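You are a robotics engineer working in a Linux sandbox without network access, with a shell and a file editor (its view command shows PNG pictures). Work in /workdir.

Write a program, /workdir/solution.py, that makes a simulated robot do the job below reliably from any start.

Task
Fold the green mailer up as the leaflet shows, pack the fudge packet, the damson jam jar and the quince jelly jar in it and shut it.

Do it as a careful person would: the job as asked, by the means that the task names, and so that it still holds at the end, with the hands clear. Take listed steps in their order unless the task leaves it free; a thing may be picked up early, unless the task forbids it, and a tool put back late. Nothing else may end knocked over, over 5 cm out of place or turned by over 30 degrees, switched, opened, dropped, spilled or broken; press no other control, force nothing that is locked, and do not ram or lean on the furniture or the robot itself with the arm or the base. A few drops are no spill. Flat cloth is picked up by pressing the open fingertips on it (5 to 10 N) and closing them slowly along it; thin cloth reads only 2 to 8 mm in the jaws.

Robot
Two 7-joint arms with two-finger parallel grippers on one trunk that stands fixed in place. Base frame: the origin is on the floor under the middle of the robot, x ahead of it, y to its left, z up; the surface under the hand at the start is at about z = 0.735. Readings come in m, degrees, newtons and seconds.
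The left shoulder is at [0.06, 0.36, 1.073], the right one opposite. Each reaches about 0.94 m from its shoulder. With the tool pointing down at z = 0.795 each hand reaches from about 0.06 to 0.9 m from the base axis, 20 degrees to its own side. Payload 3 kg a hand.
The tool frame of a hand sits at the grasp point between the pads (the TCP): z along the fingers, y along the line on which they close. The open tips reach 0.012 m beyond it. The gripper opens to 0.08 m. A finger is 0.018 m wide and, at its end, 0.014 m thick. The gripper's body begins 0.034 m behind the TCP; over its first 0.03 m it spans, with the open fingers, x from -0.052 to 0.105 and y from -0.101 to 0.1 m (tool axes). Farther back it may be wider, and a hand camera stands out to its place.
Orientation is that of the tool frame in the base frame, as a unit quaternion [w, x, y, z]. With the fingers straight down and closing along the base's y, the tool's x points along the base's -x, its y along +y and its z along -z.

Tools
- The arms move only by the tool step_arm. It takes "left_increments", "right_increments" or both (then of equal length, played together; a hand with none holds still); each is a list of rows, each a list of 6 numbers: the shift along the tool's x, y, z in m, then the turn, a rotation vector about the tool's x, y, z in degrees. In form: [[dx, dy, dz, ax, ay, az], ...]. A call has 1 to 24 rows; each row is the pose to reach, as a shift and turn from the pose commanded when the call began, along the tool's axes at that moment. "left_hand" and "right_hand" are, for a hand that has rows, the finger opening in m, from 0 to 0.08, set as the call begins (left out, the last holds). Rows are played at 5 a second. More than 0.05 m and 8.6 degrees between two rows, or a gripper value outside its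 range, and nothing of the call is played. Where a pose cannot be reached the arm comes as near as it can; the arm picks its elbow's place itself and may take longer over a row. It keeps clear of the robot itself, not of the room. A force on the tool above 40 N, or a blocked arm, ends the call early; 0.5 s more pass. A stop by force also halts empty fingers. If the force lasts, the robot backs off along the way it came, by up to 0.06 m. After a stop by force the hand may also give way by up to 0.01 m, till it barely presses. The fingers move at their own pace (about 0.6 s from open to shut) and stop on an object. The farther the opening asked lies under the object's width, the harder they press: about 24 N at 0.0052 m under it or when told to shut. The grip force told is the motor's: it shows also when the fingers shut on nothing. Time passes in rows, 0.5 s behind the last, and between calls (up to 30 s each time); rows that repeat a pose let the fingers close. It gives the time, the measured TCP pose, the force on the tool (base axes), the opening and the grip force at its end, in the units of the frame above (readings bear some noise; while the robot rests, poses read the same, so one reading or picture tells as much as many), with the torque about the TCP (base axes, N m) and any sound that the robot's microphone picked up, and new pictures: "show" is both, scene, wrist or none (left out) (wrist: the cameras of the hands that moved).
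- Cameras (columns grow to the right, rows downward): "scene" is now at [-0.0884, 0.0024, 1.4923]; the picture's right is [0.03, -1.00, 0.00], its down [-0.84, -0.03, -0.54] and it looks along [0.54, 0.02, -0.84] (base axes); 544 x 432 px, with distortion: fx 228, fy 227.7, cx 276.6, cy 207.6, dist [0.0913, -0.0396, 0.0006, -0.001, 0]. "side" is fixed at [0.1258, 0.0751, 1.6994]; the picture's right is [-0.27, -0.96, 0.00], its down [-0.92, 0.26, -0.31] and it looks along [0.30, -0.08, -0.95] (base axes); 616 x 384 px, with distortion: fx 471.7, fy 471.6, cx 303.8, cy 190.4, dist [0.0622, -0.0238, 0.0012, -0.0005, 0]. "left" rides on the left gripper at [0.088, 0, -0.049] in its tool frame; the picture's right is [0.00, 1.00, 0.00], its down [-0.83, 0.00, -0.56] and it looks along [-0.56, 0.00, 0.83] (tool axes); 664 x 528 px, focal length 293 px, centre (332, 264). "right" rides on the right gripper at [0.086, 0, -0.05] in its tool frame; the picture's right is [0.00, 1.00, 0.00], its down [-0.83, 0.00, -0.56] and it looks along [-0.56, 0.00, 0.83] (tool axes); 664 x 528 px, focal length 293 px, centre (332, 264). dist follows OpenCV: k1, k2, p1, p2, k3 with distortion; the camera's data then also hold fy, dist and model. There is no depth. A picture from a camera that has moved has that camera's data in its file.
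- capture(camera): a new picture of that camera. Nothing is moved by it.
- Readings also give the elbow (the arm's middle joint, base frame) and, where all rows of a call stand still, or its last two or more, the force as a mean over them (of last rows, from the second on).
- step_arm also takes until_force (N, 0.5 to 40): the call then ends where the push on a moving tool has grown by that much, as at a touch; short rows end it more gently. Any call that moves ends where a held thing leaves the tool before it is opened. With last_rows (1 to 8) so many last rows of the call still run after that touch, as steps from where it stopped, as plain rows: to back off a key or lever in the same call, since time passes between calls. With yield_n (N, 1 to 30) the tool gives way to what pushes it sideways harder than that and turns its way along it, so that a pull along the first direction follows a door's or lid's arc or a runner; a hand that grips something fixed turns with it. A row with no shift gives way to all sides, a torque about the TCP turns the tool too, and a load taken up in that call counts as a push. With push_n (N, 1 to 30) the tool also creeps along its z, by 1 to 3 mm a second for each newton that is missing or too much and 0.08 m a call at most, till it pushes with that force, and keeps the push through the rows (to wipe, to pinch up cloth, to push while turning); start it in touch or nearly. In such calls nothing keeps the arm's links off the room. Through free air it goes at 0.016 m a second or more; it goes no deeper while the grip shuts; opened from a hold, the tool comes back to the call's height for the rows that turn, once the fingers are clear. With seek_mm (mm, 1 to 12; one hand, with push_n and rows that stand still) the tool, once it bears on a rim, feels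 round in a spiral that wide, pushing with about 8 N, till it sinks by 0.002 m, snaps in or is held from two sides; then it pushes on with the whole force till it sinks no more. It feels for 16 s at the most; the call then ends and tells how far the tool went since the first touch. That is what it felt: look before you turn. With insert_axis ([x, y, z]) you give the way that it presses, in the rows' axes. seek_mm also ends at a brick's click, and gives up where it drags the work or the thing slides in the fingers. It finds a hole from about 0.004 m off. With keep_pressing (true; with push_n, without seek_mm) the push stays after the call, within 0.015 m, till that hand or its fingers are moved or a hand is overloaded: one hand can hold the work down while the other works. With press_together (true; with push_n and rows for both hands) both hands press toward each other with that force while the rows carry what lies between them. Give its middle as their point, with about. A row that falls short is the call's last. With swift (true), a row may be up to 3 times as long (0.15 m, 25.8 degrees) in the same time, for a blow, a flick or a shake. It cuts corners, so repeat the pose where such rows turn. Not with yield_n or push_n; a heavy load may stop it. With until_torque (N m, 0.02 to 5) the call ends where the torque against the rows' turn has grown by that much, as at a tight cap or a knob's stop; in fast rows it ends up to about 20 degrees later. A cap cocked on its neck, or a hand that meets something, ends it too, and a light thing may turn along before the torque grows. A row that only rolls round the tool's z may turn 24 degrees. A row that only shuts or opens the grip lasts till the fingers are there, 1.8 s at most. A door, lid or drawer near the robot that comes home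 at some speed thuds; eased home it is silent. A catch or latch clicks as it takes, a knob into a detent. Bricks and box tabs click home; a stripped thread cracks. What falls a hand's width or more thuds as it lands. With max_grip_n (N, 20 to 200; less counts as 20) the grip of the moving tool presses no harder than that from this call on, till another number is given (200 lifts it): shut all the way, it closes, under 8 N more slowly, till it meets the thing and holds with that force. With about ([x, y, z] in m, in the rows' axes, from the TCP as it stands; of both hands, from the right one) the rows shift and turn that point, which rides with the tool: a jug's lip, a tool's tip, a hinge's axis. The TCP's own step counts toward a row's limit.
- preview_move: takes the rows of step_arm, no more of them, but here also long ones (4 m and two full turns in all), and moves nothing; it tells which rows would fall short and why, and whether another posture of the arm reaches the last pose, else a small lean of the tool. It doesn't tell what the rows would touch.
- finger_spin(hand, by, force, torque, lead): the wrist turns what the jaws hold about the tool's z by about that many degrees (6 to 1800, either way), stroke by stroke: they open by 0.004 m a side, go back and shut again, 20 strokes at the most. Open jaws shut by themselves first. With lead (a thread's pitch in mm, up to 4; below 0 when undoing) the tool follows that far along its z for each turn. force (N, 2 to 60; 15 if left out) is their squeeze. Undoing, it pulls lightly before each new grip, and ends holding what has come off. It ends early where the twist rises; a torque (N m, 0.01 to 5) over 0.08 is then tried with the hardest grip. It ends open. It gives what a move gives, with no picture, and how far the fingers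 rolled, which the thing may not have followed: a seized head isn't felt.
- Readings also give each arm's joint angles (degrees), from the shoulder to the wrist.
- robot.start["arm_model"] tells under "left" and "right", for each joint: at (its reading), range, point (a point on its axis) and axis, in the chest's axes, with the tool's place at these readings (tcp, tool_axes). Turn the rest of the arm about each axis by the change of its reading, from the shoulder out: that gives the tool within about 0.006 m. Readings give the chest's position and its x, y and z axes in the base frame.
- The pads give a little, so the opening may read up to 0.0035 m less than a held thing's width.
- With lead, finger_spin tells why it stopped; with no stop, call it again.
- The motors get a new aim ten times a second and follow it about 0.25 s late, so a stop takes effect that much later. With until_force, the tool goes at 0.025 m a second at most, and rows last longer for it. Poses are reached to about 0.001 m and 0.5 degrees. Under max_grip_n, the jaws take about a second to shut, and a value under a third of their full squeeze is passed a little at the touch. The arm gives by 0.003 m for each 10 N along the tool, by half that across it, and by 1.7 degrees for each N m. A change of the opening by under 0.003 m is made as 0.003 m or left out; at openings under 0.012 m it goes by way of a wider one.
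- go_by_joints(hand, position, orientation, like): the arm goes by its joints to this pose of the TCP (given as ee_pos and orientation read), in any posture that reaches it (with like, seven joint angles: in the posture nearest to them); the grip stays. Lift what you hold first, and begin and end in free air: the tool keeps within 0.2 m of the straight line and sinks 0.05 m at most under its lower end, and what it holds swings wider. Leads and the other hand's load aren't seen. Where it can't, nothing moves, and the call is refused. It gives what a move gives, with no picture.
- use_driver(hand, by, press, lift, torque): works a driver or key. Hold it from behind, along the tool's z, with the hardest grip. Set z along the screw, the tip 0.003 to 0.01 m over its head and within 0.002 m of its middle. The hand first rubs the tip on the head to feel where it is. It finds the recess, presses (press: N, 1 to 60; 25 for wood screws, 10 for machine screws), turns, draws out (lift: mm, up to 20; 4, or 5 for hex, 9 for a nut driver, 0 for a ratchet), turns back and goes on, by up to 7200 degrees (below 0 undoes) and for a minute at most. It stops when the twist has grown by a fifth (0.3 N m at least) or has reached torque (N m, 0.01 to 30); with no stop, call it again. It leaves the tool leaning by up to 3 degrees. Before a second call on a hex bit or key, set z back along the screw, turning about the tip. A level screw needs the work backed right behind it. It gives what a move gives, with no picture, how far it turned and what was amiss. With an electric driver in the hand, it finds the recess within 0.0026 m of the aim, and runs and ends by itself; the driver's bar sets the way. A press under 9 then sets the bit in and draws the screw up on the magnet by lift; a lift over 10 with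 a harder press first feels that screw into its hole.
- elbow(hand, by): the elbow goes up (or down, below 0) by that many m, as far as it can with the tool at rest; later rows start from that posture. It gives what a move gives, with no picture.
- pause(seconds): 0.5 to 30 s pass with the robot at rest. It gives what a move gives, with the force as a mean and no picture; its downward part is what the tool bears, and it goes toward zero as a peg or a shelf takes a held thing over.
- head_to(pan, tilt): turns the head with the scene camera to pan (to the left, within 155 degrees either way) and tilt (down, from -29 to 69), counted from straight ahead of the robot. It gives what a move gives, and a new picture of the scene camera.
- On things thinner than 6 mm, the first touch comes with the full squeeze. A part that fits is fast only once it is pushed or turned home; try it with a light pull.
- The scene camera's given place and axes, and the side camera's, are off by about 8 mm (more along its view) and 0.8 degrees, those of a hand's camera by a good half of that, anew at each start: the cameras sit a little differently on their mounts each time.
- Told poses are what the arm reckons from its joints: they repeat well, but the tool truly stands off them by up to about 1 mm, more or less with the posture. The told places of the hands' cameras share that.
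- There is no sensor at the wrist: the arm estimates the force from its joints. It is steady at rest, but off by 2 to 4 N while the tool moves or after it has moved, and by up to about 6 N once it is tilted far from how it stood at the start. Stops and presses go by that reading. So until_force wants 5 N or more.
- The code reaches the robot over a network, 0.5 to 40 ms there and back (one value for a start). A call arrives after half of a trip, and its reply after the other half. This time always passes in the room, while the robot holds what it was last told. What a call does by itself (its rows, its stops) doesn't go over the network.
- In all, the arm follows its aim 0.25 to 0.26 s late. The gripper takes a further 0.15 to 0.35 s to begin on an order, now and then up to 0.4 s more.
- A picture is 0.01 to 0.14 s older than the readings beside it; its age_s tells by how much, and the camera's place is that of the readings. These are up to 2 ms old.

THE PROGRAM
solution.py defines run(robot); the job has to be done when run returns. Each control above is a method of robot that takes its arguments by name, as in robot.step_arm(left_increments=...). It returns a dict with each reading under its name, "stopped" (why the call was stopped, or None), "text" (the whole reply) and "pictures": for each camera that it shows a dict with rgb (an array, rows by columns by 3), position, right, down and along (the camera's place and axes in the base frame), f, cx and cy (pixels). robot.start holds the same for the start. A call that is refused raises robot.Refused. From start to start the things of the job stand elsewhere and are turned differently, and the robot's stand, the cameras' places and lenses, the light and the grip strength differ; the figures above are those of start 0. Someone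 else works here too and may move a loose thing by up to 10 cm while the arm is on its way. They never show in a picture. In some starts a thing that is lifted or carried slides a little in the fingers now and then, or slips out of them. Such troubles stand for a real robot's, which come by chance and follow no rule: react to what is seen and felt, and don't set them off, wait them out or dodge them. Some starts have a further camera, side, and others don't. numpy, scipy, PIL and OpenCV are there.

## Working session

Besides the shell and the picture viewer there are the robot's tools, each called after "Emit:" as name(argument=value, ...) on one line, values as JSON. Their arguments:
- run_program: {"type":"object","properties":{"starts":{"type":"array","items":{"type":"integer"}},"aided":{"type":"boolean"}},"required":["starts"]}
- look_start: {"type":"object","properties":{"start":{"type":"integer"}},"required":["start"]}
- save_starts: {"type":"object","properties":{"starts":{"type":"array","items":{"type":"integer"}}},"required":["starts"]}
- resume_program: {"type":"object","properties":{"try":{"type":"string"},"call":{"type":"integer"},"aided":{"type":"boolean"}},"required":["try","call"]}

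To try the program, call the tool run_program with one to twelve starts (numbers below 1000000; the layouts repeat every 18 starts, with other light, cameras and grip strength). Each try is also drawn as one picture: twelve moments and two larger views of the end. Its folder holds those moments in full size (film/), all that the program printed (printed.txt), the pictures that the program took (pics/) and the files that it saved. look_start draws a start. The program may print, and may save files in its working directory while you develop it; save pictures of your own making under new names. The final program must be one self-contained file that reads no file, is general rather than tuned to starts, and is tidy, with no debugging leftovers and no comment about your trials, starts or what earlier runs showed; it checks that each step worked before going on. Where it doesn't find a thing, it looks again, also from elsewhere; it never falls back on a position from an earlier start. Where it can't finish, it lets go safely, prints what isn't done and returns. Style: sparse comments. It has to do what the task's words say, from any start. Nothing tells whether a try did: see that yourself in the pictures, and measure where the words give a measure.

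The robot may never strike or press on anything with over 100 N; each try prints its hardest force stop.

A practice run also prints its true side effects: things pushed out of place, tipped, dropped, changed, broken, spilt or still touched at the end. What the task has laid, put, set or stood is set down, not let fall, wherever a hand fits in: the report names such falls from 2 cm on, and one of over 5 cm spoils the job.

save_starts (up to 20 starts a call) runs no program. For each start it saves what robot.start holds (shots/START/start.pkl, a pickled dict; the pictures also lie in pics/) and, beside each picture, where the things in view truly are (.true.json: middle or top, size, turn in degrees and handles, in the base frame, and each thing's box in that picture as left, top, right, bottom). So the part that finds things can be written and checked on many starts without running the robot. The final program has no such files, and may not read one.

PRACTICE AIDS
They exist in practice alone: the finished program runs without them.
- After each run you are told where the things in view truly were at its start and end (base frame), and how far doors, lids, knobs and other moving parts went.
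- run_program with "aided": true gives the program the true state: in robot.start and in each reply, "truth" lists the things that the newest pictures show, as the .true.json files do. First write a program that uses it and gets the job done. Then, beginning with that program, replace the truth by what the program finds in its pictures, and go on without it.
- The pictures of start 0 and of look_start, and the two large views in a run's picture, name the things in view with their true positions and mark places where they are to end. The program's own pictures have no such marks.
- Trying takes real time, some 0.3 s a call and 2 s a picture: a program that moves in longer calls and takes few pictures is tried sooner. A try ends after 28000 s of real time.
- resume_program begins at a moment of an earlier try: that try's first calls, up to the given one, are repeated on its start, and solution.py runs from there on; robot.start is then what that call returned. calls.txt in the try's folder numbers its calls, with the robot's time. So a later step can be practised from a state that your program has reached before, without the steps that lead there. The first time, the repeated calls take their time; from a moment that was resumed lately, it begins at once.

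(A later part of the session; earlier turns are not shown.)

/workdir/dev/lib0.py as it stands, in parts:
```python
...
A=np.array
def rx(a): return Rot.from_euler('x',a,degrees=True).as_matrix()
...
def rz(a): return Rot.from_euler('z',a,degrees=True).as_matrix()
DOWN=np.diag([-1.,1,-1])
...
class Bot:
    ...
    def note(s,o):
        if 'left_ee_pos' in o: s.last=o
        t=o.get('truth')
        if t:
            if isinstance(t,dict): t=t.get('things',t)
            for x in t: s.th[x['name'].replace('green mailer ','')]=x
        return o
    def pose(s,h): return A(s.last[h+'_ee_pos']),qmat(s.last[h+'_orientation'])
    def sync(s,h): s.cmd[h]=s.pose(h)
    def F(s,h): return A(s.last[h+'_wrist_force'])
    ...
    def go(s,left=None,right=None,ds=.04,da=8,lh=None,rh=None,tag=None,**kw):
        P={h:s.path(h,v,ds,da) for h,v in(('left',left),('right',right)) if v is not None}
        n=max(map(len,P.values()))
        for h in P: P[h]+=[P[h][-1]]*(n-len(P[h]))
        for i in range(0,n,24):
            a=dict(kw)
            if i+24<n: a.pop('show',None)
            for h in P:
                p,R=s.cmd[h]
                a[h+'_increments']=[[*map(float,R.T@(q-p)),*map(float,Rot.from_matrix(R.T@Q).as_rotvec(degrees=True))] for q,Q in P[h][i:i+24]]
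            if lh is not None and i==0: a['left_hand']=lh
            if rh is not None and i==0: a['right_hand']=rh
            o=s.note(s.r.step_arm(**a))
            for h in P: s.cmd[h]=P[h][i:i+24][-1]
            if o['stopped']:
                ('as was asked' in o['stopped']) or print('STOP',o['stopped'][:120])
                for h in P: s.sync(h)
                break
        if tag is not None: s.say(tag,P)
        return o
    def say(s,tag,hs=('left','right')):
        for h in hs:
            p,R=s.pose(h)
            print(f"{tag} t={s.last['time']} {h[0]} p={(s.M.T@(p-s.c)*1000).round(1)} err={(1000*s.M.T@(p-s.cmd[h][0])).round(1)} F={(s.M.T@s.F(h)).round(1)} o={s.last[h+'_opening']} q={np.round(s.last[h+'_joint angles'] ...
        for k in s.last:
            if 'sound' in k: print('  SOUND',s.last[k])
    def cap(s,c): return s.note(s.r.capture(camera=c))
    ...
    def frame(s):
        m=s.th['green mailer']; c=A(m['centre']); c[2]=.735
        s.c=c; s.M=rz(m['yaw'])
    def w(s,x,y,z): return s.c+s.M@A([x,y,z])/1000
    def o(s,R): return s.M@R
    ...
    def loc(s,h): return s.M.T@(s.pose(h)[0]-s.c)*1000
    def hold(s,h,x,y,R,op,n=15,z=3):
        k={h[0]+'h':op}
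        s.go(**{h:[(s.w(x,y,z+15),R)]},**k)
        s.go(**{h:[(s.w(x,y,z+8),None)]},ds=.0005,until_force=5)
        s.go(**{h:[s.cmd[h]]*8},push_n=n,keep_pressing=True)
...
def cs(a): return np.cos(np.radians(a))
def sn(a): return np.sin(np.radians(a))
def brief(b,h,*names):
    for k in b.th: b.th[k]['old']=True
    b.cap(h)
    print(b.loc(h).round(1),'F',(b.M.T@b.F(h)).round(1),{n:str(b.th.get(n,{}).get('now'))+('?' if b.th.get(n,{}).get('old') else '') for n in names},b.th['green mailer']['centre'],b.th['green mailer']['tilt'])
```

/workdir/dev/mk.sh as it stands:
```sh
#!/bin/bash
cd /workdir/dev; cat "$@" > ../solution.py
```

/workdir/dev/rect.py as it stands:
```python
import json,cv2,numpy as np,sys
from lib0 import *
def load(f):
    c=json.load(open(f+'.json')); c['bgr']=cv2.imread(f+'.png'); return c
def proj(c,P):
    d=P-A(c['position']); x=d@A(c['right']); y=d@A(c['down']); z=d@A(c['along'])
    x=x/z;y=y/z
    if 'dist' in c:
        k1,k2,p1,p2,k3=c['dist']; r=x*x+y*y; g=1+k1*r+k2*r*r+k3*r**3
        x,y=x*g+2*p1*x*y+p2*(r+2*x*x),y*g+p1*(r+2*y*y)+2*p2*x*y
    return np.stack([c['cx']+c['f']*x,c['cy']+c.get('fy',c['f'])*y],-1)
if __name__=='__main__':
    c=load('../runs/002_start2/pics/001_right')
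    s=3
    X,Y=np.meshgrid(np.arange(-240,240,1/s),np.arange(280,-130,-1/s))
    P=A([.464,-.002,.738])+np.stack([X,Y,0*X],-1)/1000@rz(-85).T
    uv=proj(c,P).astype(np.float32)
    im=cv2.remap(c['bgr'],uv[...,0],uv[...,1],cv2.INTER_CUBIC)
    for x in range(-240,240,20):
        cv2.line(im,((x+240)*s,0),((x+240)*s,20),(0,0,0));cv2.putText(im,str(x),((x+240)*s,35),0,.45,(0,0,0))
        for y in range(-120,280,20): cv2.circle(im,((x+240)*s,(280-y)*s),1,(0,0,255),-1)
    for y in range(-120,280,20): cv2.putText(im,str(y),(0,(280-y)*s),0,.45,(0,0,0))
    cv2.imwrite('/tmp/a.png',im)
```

Emit:
run_program(starts=[13], aided=true)

```text
start 13: the program ran to its end; ended at 48 s after 26 calls; force stops 0; side effects: treat box back is still touched; picture: runs/014_start13/film.png
truly, at the start (base frame, m): green mailer middle [0.506, -0.042, 0.736], turned 88.0 degrees; fudge packet middle [0.384, -0.267, 0.744], turned -131.0 degrees; green mailer inside top [0.502, -0.042, 0.738], turned 88.0 degrees; damson jam jar middle [0.414, 0.221, 0.755], turned -154.0 degrees; quince jelly jar middle [0.655, 0.285, 0.755], turned -75.0 degrees; green mailer left wall top middle [0.5, -0.2, 0.736], turned to -0.0 degrees (shut 90.0, open 0.0); green mailer left outer wall middle [0.501, -0.165, 0.736], turned to -0.0 degrees (shut 90.0, open 0.0); green mailer left inner wall middle [0.499, -0.234, 0.736], turned to -0.0 degrees (shut 90.0, open 0.0); green mailer left front ear middle [0.581, -0.154, 0.736], turned to -0.0 degrees (shut 90.0, open 0.0); green mailer right inner wall middle [0.513, 0.149, 0.736], turned to -0.0 degrees (shut 90.0, open 0.0); green mailer left back ear middle [0.423, -0.148, 0.736], turned to 0.0 degrees (shut 90.0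, open 0.0); green mailer right wall top middle [0.512, 0.115, 0.736], turned to -0.0 degrees (shut 90.0, open 0.0); green mailer front wall middle [0.586, -0.045, 0.736], turned to 0.0 degrees (shut 90.0, open 0.0); green mailer right outer wall middle [0.51, 0.08, 0.736], turned to -0.0 degrees (shut 90.0, open 0.0); green mailer back wall middle [0.425, -0.04, 0.736], turned to -0.0 degrees (shut 90.0, open 0.0); green mailer left lid wing middle [0.343, -0.139, 0.736], turned to 0.0 degrees (shut 90.0, open 0.0)
truly, at the end (base frame, m): green mailer middle [0.507, -0.044, 0.737], turned 88.0 degrees; fudge packet middle [0.384, -0.267, 0.744], turned -131.0 degrees; green mailer inside top [0.503, -0.044, 0.738], turned 88.0 degrees; damson jam jar middle [0.414, 0.221, 0.755], turned -154.0 degrees; quince jelly jar middle [0.655, 0.285, 0.755], turned -75.0 degrees; green mailer back wall middle [0.427, -0.041, 0.736], turned to -0.0 degrees (shut 90.0, open 0.0); green mailer lid middle [0.348, -0.037, 0.736], turned to 0.0 degrees (shut 90.0, open 0.0); green mailer front wall middle [0.587, -0.047, 0.737], turned to 1.1 degrees (shut 90.0, open 0.0); green mailer left back ear middle [0.424, -0.149, 0.737], turned to 0.0 degrees (shut 90.0, open 0.0); green mailer right back ear middle [0.433, 0.068, 0.737], turned to 0.0 degrees (shut 90.0, open 0.0); green mailer left front ear middle [0.582, -0.156, 0.737], turned to -0.0 degrees (shut 90.0, open 0.0); green mailer left lid wing middle [0.344, -0.14, 0.737], turned to 0.0 degrees (shut 90.0, open 0.0); green mailer right lid wing middle [0.353, 0.065, 0.737], turned to 0.0 degrees (shut 90.0, open 0.0); green mailer left outer wall middle [0.502, -0.166, 0.737], turned to 0.6 degrees (shut 90.0, open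 0.0); green mailer right outer wall middle [0.512, 0.078, 0.737], turned to 0.6 degrees (shut 90.0, open 0.0); leaflet middle [0.789, -0.087, 0.868], turned -88.0 degrees
truly, parts that move: green mailer left wall top turns from 90 (shut) to 0 (open) degrees: -0 at the start, -0 to -0 on the way, -0 at the end; green mailer left outer wall turns from 90 (shut) to 0 (open) degrees: -0 at the start, -0 to 0.7 on the way, 0.6 at the end; green mailer left inner wall turns from 90 (shut) to 0 (open) degrees: -0 at the start, -0 to -0 on the way, -0 at the end; green mailer left front ear turns from 90 (shut) to 0 (open) degrees: -0 at the start, -0 to -0 on the way, -0 at the end; green mailer right inner wall turns from 90 (shut) to 0 (open) degrees: -0 at the start, -0 to -0 on the way, -0 at the end; green mailer left back ear turns from 90 (shut) to 0 (open) degrees: 0 at the start, 0 to 0 on the way, 0 at the end; green mailer right wall top turns from 90 (shut) to 0 (open) degrees: -0 at the start, -0 to -0 on the way, -0 at the end; green mailer front wall turns from 90 (shut) to 0 (open) degrees: 0 at the start, 0 to 1.5 on the way, 1.1 at the end
hold t=8.6 l p=[-0.8 67.  17.1] err=[-0.6 -1.2 -0.3] F=[ 6.2  9.3 22.9] o=0.05 q=[ 34  35   9 124 -74  18 109]
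table t=11.6 r p=[ -29.9 -124.7   12.7] err=[0. 0. 0.] F=[-0.6 -0.3 -0.5] o=0.0 q=[ 18  45   8 104 -12  31  36]
touch t=14.7 r p=[ -30.4 -120.9   15. ] err=[-0.4 -4.9  2. ] F=[  0.3 -12.1  -0.6] o=0.0 q=[ 18  44   8 106 -12  30  37]
2 [ 4.7 -0.8  1.7] [-1.  67.1 17.1] F [ 6.5  9.8 23.3] {'front wall': '0.6', 'back wall': '2.5'} [0.507, -0.044, 0.739] 2
4 [ 4.9 -0.9  1.2] [-1.  67.1 17.1] F [ 6.4  9.7 23.3] {'front wall': '1.5', 'back wall': '4.1'} [0.506, -0.044, 0.74] 4
6 [-0.1  0.3 -0.7] [-1.1 67.  17.1] F [ 5.9  9.  22.6] {'front wall': '1.1', 'back wall': '-0.0'} [0.507, -0.044, 0.737] 0
9 [ 0.1  0.1 -0.8] [-1.2 66.9 17.1] F [ 6.   7.2 22.4] {'front wall': '1.1', 'back wall': '-0.0'} [0.507, -0.044, 0.737] 0
12 [ 0.   0.2 -0.7] [-1.2 66.9 17.1] F [ 5.7  7.  22.4] {'front wall': '1.1', 'back wall': '-0.0'} [0.507, -0.044, 0.737] 0
16 [-0.  -0.1 -0.6] [-1.2 66.8 17.1] F [ 5.5  7.  22.4] {'front wall': '1.1', 'back wall': '-0.0'} [0.507, -0.044, 0.737] 0
20 [-0.3  0.3 -0.3] [-1.3 66.8 17.1] F [ 6.3  7.6 24.8] {'front wall': '1.1', 'back wall': '-0.0'} [0.507, -0.044, 0.737] 0
30 [ 0.1  0.5 -0.2] [-1.3 66.7 17.1] F [ 6.1  7.2 24.6] {'front wall': '1.1', 'back wall': '-0.0'} [0.507, -0.044, 0.737] 0
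[-1.3 66.7 17.1] F [ 5.8  6.9 24.3] {'front wall': '1.1', 'back wall': '-0.0'} [0.507, -0.044, 0.737] 0
[-1.5 66.7 17. ] F [ 5.8  6.8 24.4] {'front wall': '1.1', 'back wall': '-0.0'} [0.507, -0.044, 0.737] 0
```

```bash
cd /workdir/dev; cat > top.py <<'E'
from rect import *
import glob
def topview(c,s=400,z=.735):
    X,Y=np.meshgrid(np.arange(1.15,.1,-1/s),np.arange(.7,-.7,-1/s),indexing='ij')
    uv=proj(c,np.stack([X,Y,0*X+z],-1)).astype(np.float32)
    return cv2.remap(c['bgr'],uv[...,0],uv[...,1],cv2.INTER_CUBIC)
ims=[]
for s in range(18):
    im=topview(load(f'../shots/{s}/pics/000_scene'),280)
    for x in np.arange(.2,1.1,.1):
        r=int((1.15-x)*280); cv2.line(im,(150,r),(156,r),(0,0,255)); cv2.line(im,(240,r),(246,r),(0,0,255)); cv2.putText(im,'%.1f'%x,(0,r+4),0,.35,(0,0,255))
    cv2.putText(im,str(s),(30,25),0,.8,(255,0,0),2); ims.append(im)
ims+=[0*im]*2
cv2.imwrite('/tmp/a.png',np.vstack([np.hstack(ims[i*5:i*5+5]) for i in range(4)]))
E
python3 top.py
```

```text
(no output)
```

View /tmp/a.png

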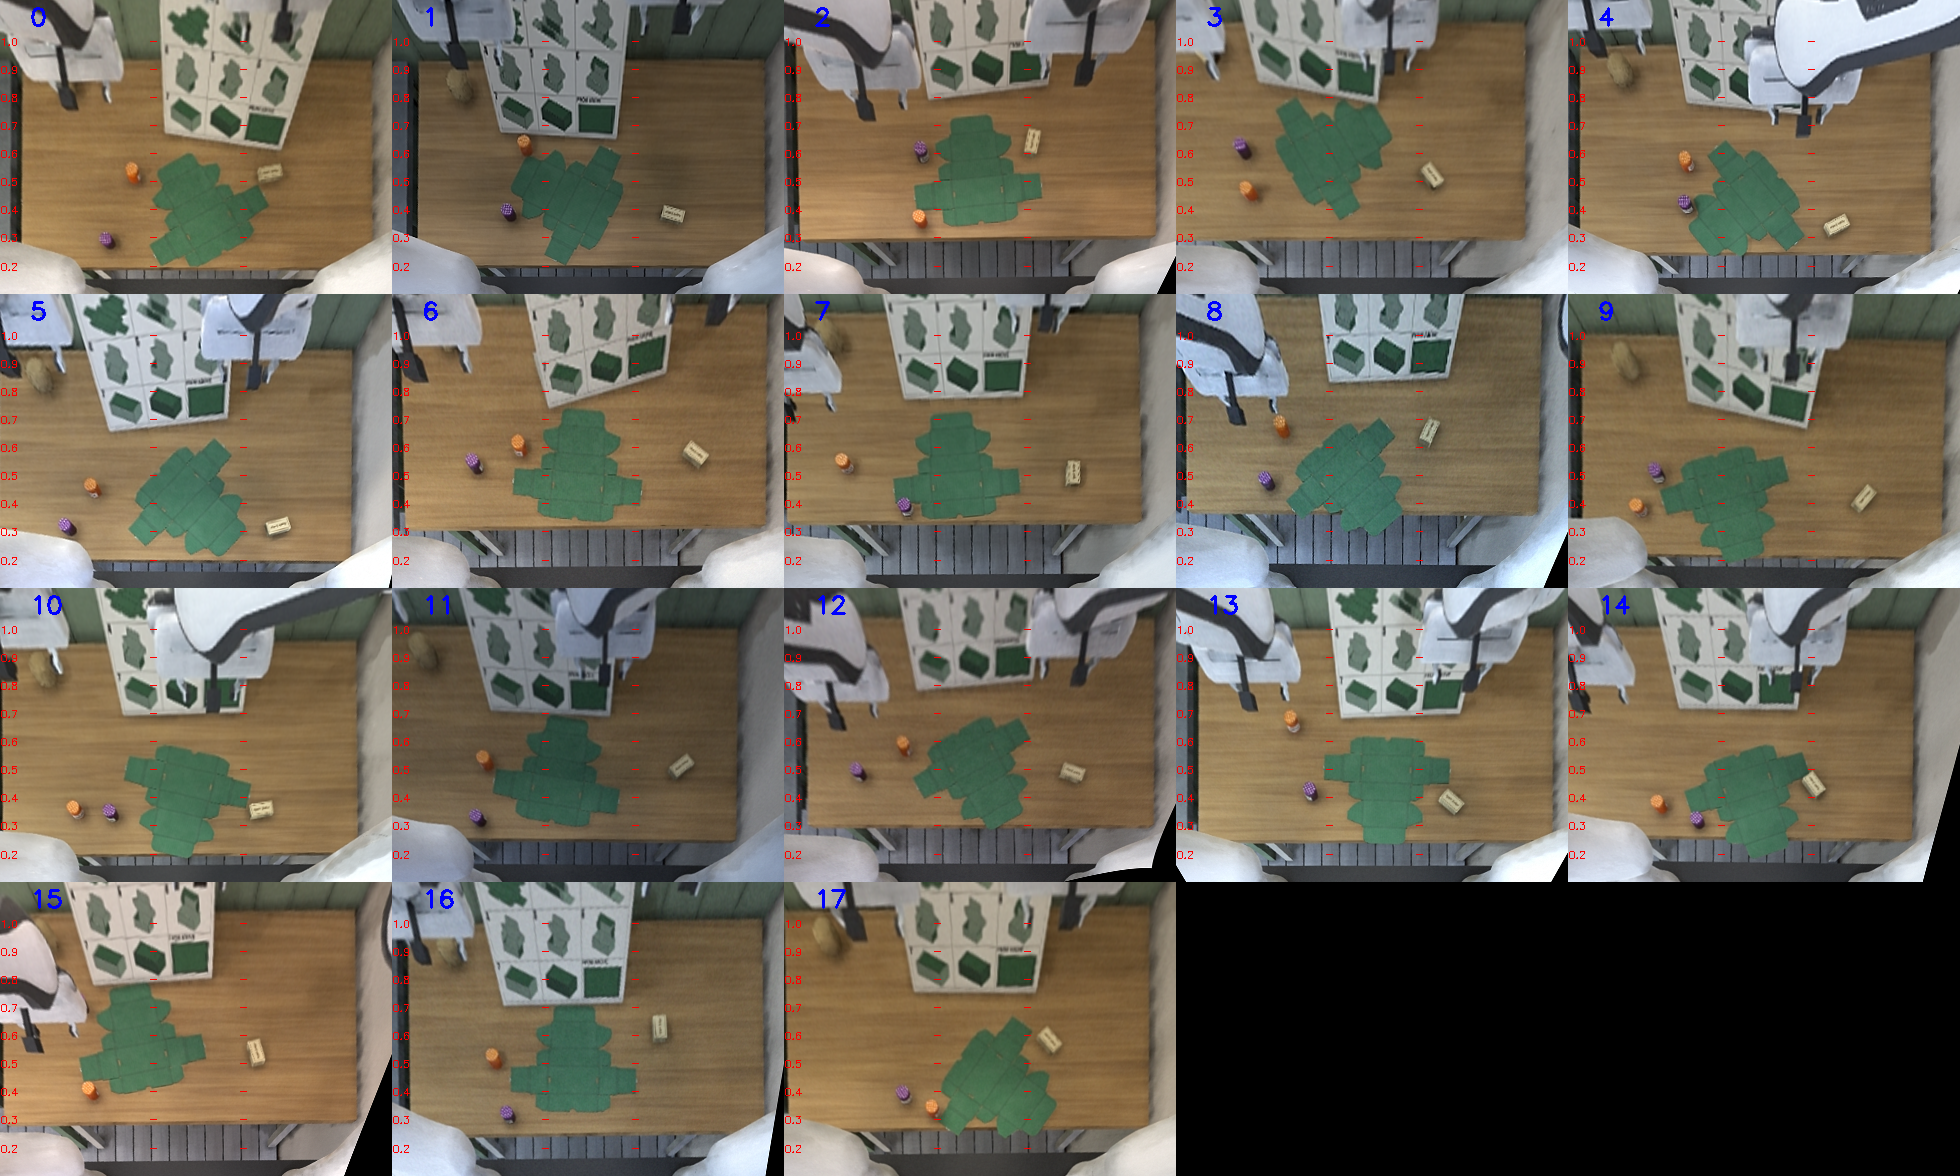

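```bash
cd /workdir/dev; cat > e6.py <<'E'
def run(robot):
    b=Bot(robot); b.frame()
    D=rz(90)@DOWN
    R=b.o(rx(-35)@D)
    b.go(left=[(b.w(0,130,150),b.o(D))],right=[((.42,-.2,.95),DOWN),(b.w(30,290,80),R)],lh=0.08,rh=0,tag='go')
    b.hold('left',0,130,None,.08,25)
    b.go(right=[(b.w(30,290,-8),R),(b.w(30,273,-8),R)],tag='under')
    for dz in (4,6,8,10,12,14,17,20,25,30,40):
        b.go(right=[(b.w(30,273-max(0,dz-10)*.6,-8+dz),R)]*3,ds=.002); print(dz,(1000*b.M.T@(b.pose('right')[0]-b.cmd['right'][0])).round(1),end=' ');brief(b,'right','tuck flap','lid')
    b.go(right=[(b.w(30,295,30),R)],ds=.004); brief(b,'right','tuck flap','lid')
    b.note(robot.pause(seconds=10));brief(b,'right','tuck flap','lid')
E
./mk.sh lib0.py e6.py
```

```text
(no output)
```

Emit:
run_program(starts=[8], aided=true)

```text
start 8: the program ran to its end; ended at 44 s after 32 calls; force stops 0; side effects: treat box lid is still touched; picture: runs/015_start8/film.png
truly, at the start (base frame, m): green mailer middle [0.502, 0.127, 0.736], turned 132.0 degrees; fudge packet middle [0.625, -0.184, 0.744], turned -25.0 degrees; green mailer inside top [0.499, 0.124, 0.738], turned 132.0 degrees; damson jam jar middle [0.442, 0.38, 0.755], turned 124.0 degrees; quince jelly jar middle [0.629, 0.329, 0.755], turned 92.0 degrees; green mailer right front ear middle [0.489, 0.261, 0.736], turned to -0.0 degrees (shut 90.0, open 0.0); green mailer right wall top middle [0.397, 0.245, 0.736], turned to -0.0 degrees (shut 90.0, open 0.0); green mailer right inner wall middle [0.375, 0.27, 0.736], turned to -0.0 degrees (shut 90.0, open 0.0); green mailer right outer wall middle [0.421, 0.219, 0.736], turned to -0.0 degrees (shut 90.0, open 0.0); green mailer front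 wall middle [0.562, 0.18, 0.736], turned to 0.0 degrees (shut 90.0, open 0.0); green mailer right back ear middle [0.371, 0.156, 0.736], turned to 0.0 degrees (shut 90.0, open 0.0); leaflet middle [0.908, -0.037, 0.868], turned -88.0 degrees; green mailer left inner wall middle [0.629, -0.016, 0.736], turned to -0.0 degrees (shut 90.0, open 0.0); green mailer back wall middle [0.442, 0.074, 0.736], turned to -0.0 degrees (shut 90.0, open 0.0); green mailer left wall top middle [0.606, 0.009, 0.736], turned to -0.0 degrees (shut 90.0, open 0.0); green mailer right lid wing middle [0.315, 0.098, 0.736], turned to 0.0 degrees (shut 90.0, open 0.0)
truly, at the end (base frame, m): green mailer middle [0.502, 0.127, 0.737], turned 132.0 degrees; fudge packet middle [0.625, -0.184, 0.744], turned -25.0 degrees; green mailer inside top [0.499, 0.124, 0.738], turned 132.0 degrees; damson jam jar middle [0.442, 0.38, 0.755], turned 124.0 degrees; quince jelly jar middle [0.629, 0.329, 0.755], turned 92.0 degrees; green mailer lid middle [0.383, 0.021, 0.736], turned to 0.0 degrees (shut 90.0, open 0.0); green mailer back wall middle [0.442, 0.073, 0.736], turned to -0.0 degrees (shut 90.0, open 0.0); green mailer tuck flap middle [0.326, -0.029, 0.736], turned to 0.0 degrees (shut 90.0, open 0.0); green mailer left lid wing middle [0.451, -0.055, 0.737], turned to 0.1 degrees (shut 90.0, open 0.0); green mailer right lid wing middle [0.315, 0.098, 0.737], turned to 0.1 degrees (shut 90.0, open 0.0); green mailer left back ear middle [0.515, -0.007, 0.737], turned to 0.1 degrees (shut 90.0, open 0.0); green mailer right back ear middle [0.371, 0.156, 0.737], turned to 0.1 degrees (shut 90.0, open 0.0); green mailer left outer wall middle [0.583, 0.035, 0.737], turned to -0.0 degrees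 (shut 90.0, open 0.0); green mailer right outer wall middle [0.421, 0.219, 0.737], turned to 0.0 degrees (shut 90.0, open 0.0); green mailer left wall top middle [0.606, 0.009, 0.737], turned to -0.0 degrees (shut 90.0, open 0.0); green mailer right wall top middle [0.398, 0.245, 0.737], turned to -0.0 degrees (shut 90.0, open 0.0)
truly, parts that move: green mailer right front ear turns from 90 (shut) to 0 (open) degrees: -0 at the start, -0 to -0 on the way, -0 at the end; green mailer right wall top turns from 90 (shut) to 0 (open) degrees: -0 at the start, -0 to -0 on the way, -0 at the end; green mailer right inner wall turns from 90 (shut) to 0 (open) degrees: -0 at the start, -0 to -0 on the way, -0 at the end; green mailer right outer wall turns from 90 (shut) to 0 (open) degrees: -0 at the start, -0 to -0 on the way, 0 at the end; green mailer front wall turns from 90 (shut) to 0 (open) degrees: 0 at the start, 0 to 0 on the way, 0 at the end; green mailer right back ear turns from 90 (shut) to 0 (open) degrees: 0 at the start, 0 to 0.1 on the way, 0.1 at the end; green mailer left inner wall turns from 90 (shut) to 0 (open) degrees: -0 at the start, -0 to -0 on the way, -0 at the end; green mailer back wall turns from 90 (shut) to 0 (open) degrees: -0 at the start, -0 to -0 on the way, -0 at the end
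go t=7.1 l p=[ -0.3 129.8 150.7] err=[-0.3 -0.2  0.7] F=[-0.5  0.6 -0.7] o=0.08 q=[ 29   6  14 143  -2  31 -94]
go t=7.1 r p=[ 29.2 290.4  81. ] err=[-0.8  0.4  1. ] F=[-1.  -2.6 -2.2] o=0.0 q=[140  31 -64 152 164  15  61]
under t=15.1 r p=[ 29.4 282.4  -6.8] err=[-0.6  9.4  1.2] F=[-0.1 -1.8 -2. ] o=0.0 q=[153  73 -53 150 155  36 111]
4 [-0.7  8.9  1.6] [ 29.3 281.9  -2.4] F [-0.4 -2.3 -3.6] {'tuck flap': '0.0', 'lid': '0.0'} [0.502, 0.127, 0.737] 0
6 [-0.3  9.1  1.2] [ 29.7 282.1  -0.8] F [-0.4 -2.9 -3.3] {'tuck flap': '0.0', 'lid': '0.0'} [0.502, 0.127, 0.737] 0
8 [0.  9.5 1.2] [ 30.  282.5   1.2] F [-1.2 -3.2 -3.7] {'tuck flap': '0.0', 'lid': '0.0'} [0.502, 0.127, 0.737] 0
10 [-0.4  8.8  1. ] [ 29.6 281.8   3. ] F [-1.1 -2.7 -3.5] {'tuck flap': '0.0', 'lid': '0.0'} [0.502, 0.127, 0.737] 0
12 [-0.4  9.   1. ] [ 29.6 280.8   5. ] F [-0.6 -2.4 -3.7] {'tuck flap': '0.0', 'lid': '0.0'} [0.502, 0.127, 0.737] 0
14 [0.1 9.4 0.8] [ 30.1 280.    6.8] F [ 0.1 -2.3 -3. ] {'tuck flap': '0.0', 'lid': '0.0'} [0.502, 0.127, 0.737] 0
17 [0.3 8.7 1.2] [ 30.3 277.5  10.2] F [-0.1 -1.4 -2.4] {'tuck flap': '0.0', 'lid': '0.0'} [0.502, 0.127, 0.737] 0
20 [-0.7  9.   1.2] [ 29.3 276.   13.2] F [ 0.2 -1.4 -2.7] {'tuck flap': '0.0', 'lid': '0.0'} [0.502, 0.127, 0.737] 0
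25 [-0.4  9.6  1.2] [ 29.6 273.6  18.2] F [-0.6 -1.5 -3.3] {'tuck flap': '0.0', 'lid': '0.0'} [0.502, 0.127, 0.737] 0
30 [-0.3  9.1  0.9] [ 29.7 270.1  22.9] F [-0.7 -2.4 -2.6] {'tuck flap': '0.0', 'lid': '0.0'} [0.502, 0.127, 0.737] 0
40 [-0.9  9.4  1.1] [ 29.1 264.4  33.1] F [-0.6 -1.9 -2.5] {'tuck flap': '0.0', 'lid': '0.0'} [0.502, 0.127, 0.737] 0
[ 29.4 304.4  30.9] F [ 0.9 -4.6 -1.9] {'tuck flap': '0.0', 'lid': '0.0'} [0.502, 0.127, 0.737] 0
[ 29.5 304.3  30.8] F [ 0.9 -4.6 -1.9] {'tuck flap': '0.0', 'lid': '0.0'} [0.502, 0.127, 0.737] 0
```

```bash
cd /workdir/dev; head -8 ../runs/015_start8/calls.txt; python3 - <<'E'
import re
s=open('lib0.py').read()
s=s.replace("            if o['stopped']:\n","            ex=[l for l in o['text'].split('\\n') if not l.startswith(('time','left_','right_','chest','head','left joints','right joints','stops so','truth','stopped in'))]\n            if ex: print('  MSG',' | '.join(ex)[:400])\n            if o['stopped']:\n")
open('lib0.py','w').write(s)
E
cat > e6.py <<'E'
def run(robot):
    b=Bot(robot); b.cap('side'); b.cap('left'); b.frame()
    D=rz(90)@DOWN
    R=b.o(rx(-25)@D)
    b.go(right=[(b.w(-20,290,60),R),(b.w(-20,290,-8),R)],tag='under'); b.sync('right')
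    b.go(right=[(b.w(-20,274,-8),R)],tag='under')
    for dz in (4,6,8,10,12,14,17,20,25,30,40):
        b.go(right=[(b.w(-20,274-max(0,dz-4)*.6,-8+dz),R)]*3,ds=.002); print(dz,(1000*b.M.T@(b.pose('right')[0]-b.cmd['right'][0])).round(1),end=' ');brief(b,'right','tuck flap','lid')
    b.go(right=[(b.w(-20,295,30),R)],ds=.004); brief(b,'right','tuck flap','lid')
    b.note(robot.pause(seconds=10));brief(b,'right','tuck flap','lid')
E
./mk.sh lib0.py e6.py
```

```text
1 5.8 s step_arm
2 7.1 s step_arm
3 8.4 s step_arm
4 10.7 s step_arm
5 12.8 s step_arm
6 15.1 s step_arm
7 16.4 s step_arm
8 16.4 s capture
```

Emit:
resume_program(try="015_start8", call=4, aided=true)

```text
start 8: the program ran to its end; ended at 42 s after 30 calls; force stops 0; side effects: treat box lid is still touched; picture: runs/016_start8/film.png
truly, at the start (base frame, m): green mailer middle [0.502, 0.127, 0.736], turned 132.0 degrees; fudge packet middle [0.625, -0.184, 0.744], turned -25.0 degrees; green mailer inside top [0.499, 0.124, 0.738], turned 132.0 degrees; damson jam jar middle [0.442, 0.38, 0.755], turned 124.0 degrees; quince jelly jar middle [0.629, 0.329, 0.755], turned 92.0 degrees; green mailer right front ear middle [0.489, 0.261, 0.736], turned to -0.0 degrees (shut 90.0, open 0.0); green mailer right wall top middle [0.397, 0.245, 0.736], turned to -0.0 degrees (shut 90.0, open 0.0); green mailer right inner wall middle [0.375, 0.27, 0.736], turned to -0.0 degrees (shut 90.0, open 0.0); green mailer right outer wall middle [0.421, 0.219, 0.736], turned to -0.0 degrees (shut 90.0, open 0.0); green mailer front wall middle [0.562, 0.18, 0.736], turned to 0.0 degrees (shut 90.0, open 0.0); green mailer right back ear middle [0.371, 0.156, 0.736], turned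 to 0.0 degrees (shut 90.0, open 0.0); leaflet middle [0.908, -0.037, 0.868], turned -88.0 degrees; green mailer left inner wall middle [0.629, -0.016, 0.736], turned to -0.0 degrees (shut 90.0, open 0.0); green mailer back wall middle [0.442, 0.074, 0.736], turned to -0.0 degrees (shut 90.0, open 0.0); green mailer left wall top middle [0.606, 0.009, 0.736], turned to -0.0 degrees (shut 90.0, open 0.0); green mailer right lid wing middle [0.315, 0.098, 0.736], turned to 0.0 degrees (shut 90.0, open 0.0)
truly, at the end (base frame, m): green mailer middle [0.507, 0.136, 0.737], turned 132.0 degrees; fudge packet middle [0.625, -0.184, 0.744], turned -25.0 degrees; green mailer inside top [0.504, 0.133, 0.738], turned 132.0 degrees; damson jam jar middle [0.442, 0.38, 0.755], turned 124.0 degrees; quince jelly jar middle [0.629, 0.329, 0.755], turned 92.0 degrees; green mailer lid middle [0.389, 0.029, 0.736], turned to 0.0 degrees (shut 90.0, open 0.0); green mailer back wall middle [0.447, 0.082, 0.737], turned to -0.0 degrees (shut 90.0, open 0.0); green mailer tuck flap middle [0.333, -0.022, 0.737], turned to 0.5 degrees (shut 90.0, open 0.0); green mailer left lid wing middle [0.458, -0.047, 0.737], turned to 0.0 degrees (shut 90.0, open 0.0); green mailer right lid wing middle [0.32, 0.105, 0.737], turned to 0.0 degrees (shut 90.0, open 0.0); green mailer left back ear middle [0.522, 0.002, 0.737], turned to 0.0 degrees (shut 90.0, open 0.0); green mailer right back ear middle [0.375, 0.163, 0.737], turned to 0.0 degrees (shut 90.0, open 0.0); green mailer left outer wall middle [0.589, 0.045, 0.737], turned to 0.0 degrees (shut 90.0, open 0.0); green mailer right outer wall middle [0.425, 0.227, 0.737], turned to 0.0 degrees (shut 90.0, open 0.0); green mailer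 left wall top middle [0.613, 0.02, 0.737], turned to 0.0 degrees (shut 90.0, open 0.0); green mailer right wall top middle [0.401, 0.252, 0.737], turned to 0.0 degrees (shut 90.0, open 0.0)
truly, parts that move: green mailer right front ear turns from 90 (shut) to 0 (open) degrees: -0 at the start, -0 to -0 on the way, -0 at the end; green mailer right wall top turns from 90 (shut) to 0 (open) degrees: -0 at the start, -0 to -0 on the way, 0 at the end; green mailer right inner wall turns from 90 (shut) to 0 (open) degrees: -0 at the start, -0 to -0 on the way, -0 at the end; green mailer right outer wall turns from 90 (shut) to 0 (open) degrees: -0 at the start, -0 to -0 on the way, 0 at the end; green mailer front wall turns from 90 (shut) to 0 (open) degrees: 0 at the start, 0 to 0 on the way, 0 at the end; green mailer right back ear turns from 90 (shut) to 0 (open) degrees: 0 at the start, 0 to 0 on the way, 0 at the end; green mailer left inner wall turns from 90 (shut) to 0 (open) degrees: -0 at the start, -0 to -0 on the way, -0 at the end; green mailer back wall turns from 90 (shut) to 0 (open) degrees: -0 at the start, -0 to -0 on the way, -0 at the end
under t=12.6 r p=[-19.9 290.3  -8.2] err=[ 0.1  0.3 -0.2] F=[ 0.1 -2.3 -0.4] o=0.0 q=[128  52 -51 150 145  31  89]
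under t=13.8 r p=[-20.7 274.1  -8.2] err=[-0.7  0.1 -0.2] F=[-0.6 -1.2 -1.4] o=0.0 q=[134  62 -54 150 140  38 100]
4 [ 0.4 -0.5 -0.6] [-19.6 273.5  -4.6] F [-0.9 -1.2 -2.6] {'tuck flap': '-0.0', 'lid': '0.0'} [0.503, 0.128, 0.737] 0
6 [-0.2 -0.  -0.3] [-20.2 272.8  -2.3] F [-0.5 -1.4 -2.9] {'tuck flap': '-0.0', 'lid': '0.0'} [0.503, 0.128, 0.737] 0
8 [ 0.  -0.1 -0.5] [-20.  271.5  -0.5] F [-0.5 -1.3 -2.5] {'tuck flap': '0.0', 'lid': '0.2'} [0.503, 0.128, 0.737] 0
10 [ 0.1 -0.2 -0.2] [-19.9 270.2   1.8] F [-1.6 -0.3 -2.2] {'tuck flap': '0.6', 'lid': '0.6'} [0.504, 0.13, 0.737] 0
12 [ 0.3 -0.2  0. ] [-19.7 269.    4. ] F [-1.8  0.1 -2.2] {'tuck flap': '1.4', 'lid': '1.0'} [0.504, 0.131, 0.737] 0
14 [ 0.3  0.3 -0.4] [-19.7 268.3   5.6] F [-1.7  0.3 -2.9] {'tuck flap': '2.2', 'lid': '1.4'} [0.504, 0.132, 0.737] 0
17 [-0.1  0.2  0. ] [-20.1 266.4   9. ] F [-1.6  1.5 -2.7] {'tuck flap': '3.8', 'lid': '2.1'} [0.505, 0.133, 0.737] 0
20 [-0.6  0.8  0. ] [-20.6 265.2  12. ] F [-1.6  3.  -3.1] {'tuck flap': '5.4', 'lid': '2.6'} [0.505, 0.134, 0.737] 0
25 [-0.1  1.4 -1.2] [-20.1 262.8  15.8] F [-0.7  4.4 -3.4] {'tuck flap': '7.7', 'lid': '3.2'} [0.506, 0.135, 0.737] 0
30 [-0.1  1.8 -0.9] [-20.1 260.2  21.1] F [-2.2  6.4 -3.4] {'tuck flap': '11.5', 'lid': '3.8'} [0.508, 0.137, 0.737] 0
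  MSG right hand out of reach, approached as far as the arm can: row 2 (row 2: the arm would meet the robot's body; short by 0.004 m and 0.0 degrees)
40 [ -0.    7.7 -10.9] [-20.  260.1  21.1] F [-2.1  6.5 -3.6] {'tuck flap': '11.5', 'lid': '3.8'} [0.508, 0.137, 0.737] 0
[-20.  301.4  19.6] F [-0.6 -3.9 -1.6] {'tuck flap': '0.5', 'lid': '0.0'} [0.507, 0.136, 0.737] 0
[-20.  301.4  19.5] F [-0.5 -4.  -1.7] {'tuck flap': '0.5', 'lid': '0.0'} [0.507, 0.136, 0.737] 0
```

```bash
cd /workdir/dev; cat > e7.py <<'E'
def run(robot):
    b=Bot(robot); b.frame()
    D=rz(-90)@DOWN
    b.go(left=[(b.w(30,30,150),b.o(rx(-25)@D))],right=[(b.w(30,-125,150),b.o(D)),(b.w(30,-125,17),None)],lh=0.0,rh=0)
    b.hold('left',30,35,None,.0,25,z=6); b.say('hold',['left'])
    b.go(right=[(b.w(30,-125,8),None)],ds=.0005,until_force=5,tag='table')
    z0=b.loc('right')[2]-12.3
    def at(R,E,x,y,z): return (b.w(x,y,z+z0)-b.o(R)@A(E)/1000,b.o(R))
    Ex=(9,0,12.3) if (D@A([1,0,0]))[1]>0 else (-9,0,12.3)
    Ey=(0,14,12.3)
    Ec=(Ex[0],14,12.3)
    V=[('fast',D,Ex,0,0,3),('corot',D,Ex,1,0,1),('over',rx(-12)@D,Ex,0,0,1),('ramp',rx(5)@D,Ex,0,1.6,1),('corner',rz(45)@D,None,0,0,1),('outer',DOWN,Ey,0,0,1)]
    for name,R,E,co,h,st in V:
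        if E is None: E=max([(sx*9,sy*14,12.3) for sx in(1,-1) for sy in(1,-1)],key=lambda e:(R@A(e))[1])
        b.go(right=[at(R,E,30,-120,15),at(R,E,30,-116,h+1)]); b.sync('right')
        b.go(right=[at(R,E,30,-113,h-.5),at(R,E,30,-108,h-1)],ds=.001)
        out=[name,'start',(b.M.T@(b.pose('right')[0]+b.pose('right')[1]@A(E)/1000-b.c)*1000).round(1),(b.M.T@b.F('right')).round(1)]
        for a0,a1 in((0,3),(3,6),(6,9),(9,15)):
            b.go(right=[at(rx(-a*co)@R,E,30,-49-59*cs(a),h-1+63*sn(a)) for a in np.arange(a0+st,a1+.1,st)])
            f=b.M.T@b.F('right'); out+=[a1,f[1:].round(1)]
            if f[1]>-2.5: break
        print(*out); brief(b,'left','front wall')
        b.go(right=[at(R,E,30,-125,20)],ds=.004); brief(b,'left','front wall')
E
./mk.sh lib0.py e7.py
```

```text
(no output)
```

Emit:
run_program(starts=[13], aided=true)

```text
start 13: the program ran to its end; ended at 68 s after 43 calls; force stops 0; side effects: treat box is still touched; picture: runs/017_start13/film.png
truly, at the start (base frame, m): green mailer middle [0.506, -0.042, 0.736], turned 88.0 degrees; fudge packet middle [0.384, -0.267, 0.744], turned -131.0 degrees; green mailer inside top [0.502, -0.042, 0.738], turned 88.0 degrees; damson jam jar middle [0.414, 0.221, 0.755], turned -154.0 degrees; quince jelly jar middle [0.655, 0.285, 0.755], turned -75.0 degrees; green mailer left wall top middle [0.5, -0.2, 0.736], turned to -0.0 degrees (shut 90.0, open 0.0); green mailer left outer wall middle [0.501, -0.165, 0.736], turned to -0.0 degrees (shut 90.0, open 0.0); green mailer left inner wall middle [0.499, -0.234, 0.736], turned to -0.0 degrees (shut 90.0, open 0.0); green mailer left front ear middle [0.581, -0.154, 0.736], turned to -0.0 degrees (shut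 90.0, open 0.0); green mailer right inner wall middle [0.513, 0.149, 0.736], turned to -0.0 degrees (shut 90.0, open 0.0); green mailer left back ear middle [0.423, -0.148, 0.736], turned to 0.0 degrees (shut 90.0, open 0.0); green mailer right wall top middle [0.512, 0.115, 0.736], turned to -0.0 degrees (shut 90.0, open 0.0); green mailer front wall middle [0.586, -0.045, 0.736], turned to 0.0 degrees (shut 90.0, open 0.0); green mailer right outer wall middle [0.51, 0.08, 0.736], turned to -0.0 degrees (shut 90.0, open 0.0); green mailer back wall middle [0.425, -0.04, 0.736], turned to -0.0 degrees (shut 90.0, open 0.0); green mailer left lid wing middle [0.343, -0.139, 0.736], turned to 0.0 degrees (shut 90.0, open 0.0)
truly, at the end (base frame, m): green mailer middle [0.509, -0.044, 0.736], turned 88.0 degrees; fudge packet middle [0.384, -0.267, 0.744], turned -131.0 degrees; green mailer inside top [0.505, -0.044, 0.738], turned 88.0 degrees; damson jam jar middle [0.414, 0.221, 0.755], turned -154.0 degrees; quince jelly jar middle [0.655, 0.285, 0.755], turned -75.0 degrees; green mailer back wall middle [0.429, -0.041, 0.737], turned to 0.0 degrees (shut 90.0, open 0.0); green mailer right back ear middle [0.435, 0.068, 0.737], turned to 0.0 degrees (shut 90.0, open 0.0); green mailer right outer wall middle [0.514, 0.078, 0.737], turned to 0.0 degrees (shut 90.0, open 0.0); green mailer front wall middle [0.589, -0.048, 0.737], turned to 0.0 degrees (shut 90.0, open 0.0); green mailer right front ear middle [0.593, 0.061, 0.737], turned to 0.0 degrees (shut 90.0, open 0.0); green mailer lid middle [0.35, -0.038, 0.737], turned to -0.0 degrees (shut 90.0, open 0.0); green mailer right wall top middle [0.516, 0.113, 0.737], turned to -0.0 degrees (shut 90.0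, open 0.0); green mailer right lid wing middle [0.355, 0.064, 0.737], turned to 0.0 degrees (shut 90.0, open 0.0); green mailer left back ear middle [0.426, -0.15, 0.737], turned to 0.0 degrees (shut 90.0, open 0.0); leaflet middle [0.789, -0.087, 0.868], turned -88.0 degrees; green mailer left outer wall middle [0.504, -0.167, 0.737], turned to 0.0 degrees (shut 90.0, open 0.0)
truly, parts that move: green mailer left wall top turns from 90 (shut) to 0 (open) degrees: -0 at the start, -0 to -0 on the way, -0 at the end; green mailer left outer wall turns from 90 (shut) to 0 (open) degrees: -0 at the start, -0 to -0 on the way, 0 at the end; green mailer left inner wall turns from 90 (shut) to 0 (open) degrees: -0 at the start, -0 to -0 on the way, -0 at the end; green mailer left front ear turns from 90 (shut) to 0 (open) degrees: -0 at the start, -0 to -0 on the way, 0 at the end; green mailer right inner wall turns from 90 (shut) to 0 (open) degrees: -0 at the start, -0 to -0 on the way, -0 at the end; green mailer left back ear turns from 90 (shut) to 0 (open) degrees: 0 at the start, 0 to 0 on the way, 0 at the end; green mailer right wall top turns from 90 (shut) to 0 (open) degrees: -0 at the start, -0 to -0 on the way, -0 at the end; green mailer front wall turns from 90 (shut) to 0 (open) degrees: 0 at the start, 0 to 0 on the way, 0 at the end
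  MSG right hand out of reach, approached as far as the arm can: row 9 (row 9: the arm would meet the other arm; short by 0.021 m and 0.0 degrees)
hold t=11.8 l p=[29.5 31.8 17.4] err=[-1.5 -2.6 -0.4] F=[ 5.9  8.5 22.4] o=0.0 q=[ 41  35  -3 123 -83  13 118]
table t=15.8 r p=[  29.8 -124.6   62.3] err=[-0.2  0.4 54.3] F=[-0.7 -0.5 -0.5] o=0.0 q=[ 164  -65 -122   94  -63   59   66]
fast start [  30.2 -108.7   48.9] [ 0.1 -0.1 -0.8] 3 [ 0.6 -0.5]
[29.2 31.5 17.5] F [ 5.3  7.1 23.2] {'front wall': '0.0'} [0.509, -0.044, 0.736] 0
[29.2 31.5 17.4] F [ 6.1  7.7 25.4] {'front wall': '0.0'} [0.509, -0.044, 0.736] 0
corot start [  30.  -108.6   49.4] [ 0.1 -0.5 -0.4] 3 [ 0.6 -0.7]
[29.1 31.4 17.5] F [ 6.2  8.2 26. ] {'front wall': '0.0'} [0.509, -0.044, 0.736] 0
[29.1 31.3 17.5] F [ 5.7  7.6 25.3] {'front wall': '0.0'} [0.509, -0.044, 0.736] 0
over start [  29.5 -108.1   48.7] [-1.3  0.1  0.2] 3 [-0.2 -0.4]
[29.  31.2 17.5] F [ 5.6  7.3 25.4] {'front wall': '0.0'} [0.509, -0.044, 0.736] 0
[29.  31.1 17.5] F [ 5.6  7.2 25.3] {'front wall': '0.0'} [0.509, -0.044, 0.736] 0
ramp start [  29.8 -108.8   50.5] [-0.5  0.6 -0.5] 3 [ 0.1 -1. ]
[28.9 31.1 17.5] F [ 3.6  5.  24.3] {'front wall': '0.0'} [0.509, -0.044, 0.736] 0
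[28.9 31.1 17.5] F [ 3.5  5.1 24.3] {'front wall': '0.0'} [0.509, -0.044, 0.736] 0
corner start [  29.9 -108.1   48.9] [-0.6  0.4 -1.3] 3 [ 0.5 -1.2]
[28.9 31.  17.5] F [ 3.6  4.6 24.4] {'front wall': '0.0'} [0.509, -0.044, 0.736] 0
[29.  30.9 17.6] F [ 3.1  4.6 24.1] {'front wall': '0.0'} [0.509, -0.044, 0.736] 0
outer start [  31.  -109.    49.8] [-0.5  0.1 -0.6] 3 [ 0.1 -1.3]
[29.  30.9 17.6] F [ 3.2  4.5 24.1] {'front wall': '0.0'} [0.509, -0.044, 0.736] 0
[28.9 30.8 17.6] F [ 3.4  4.9 24.1] {'front wall': '0.0'} [0.509, -0.044, 0.736] 0
```

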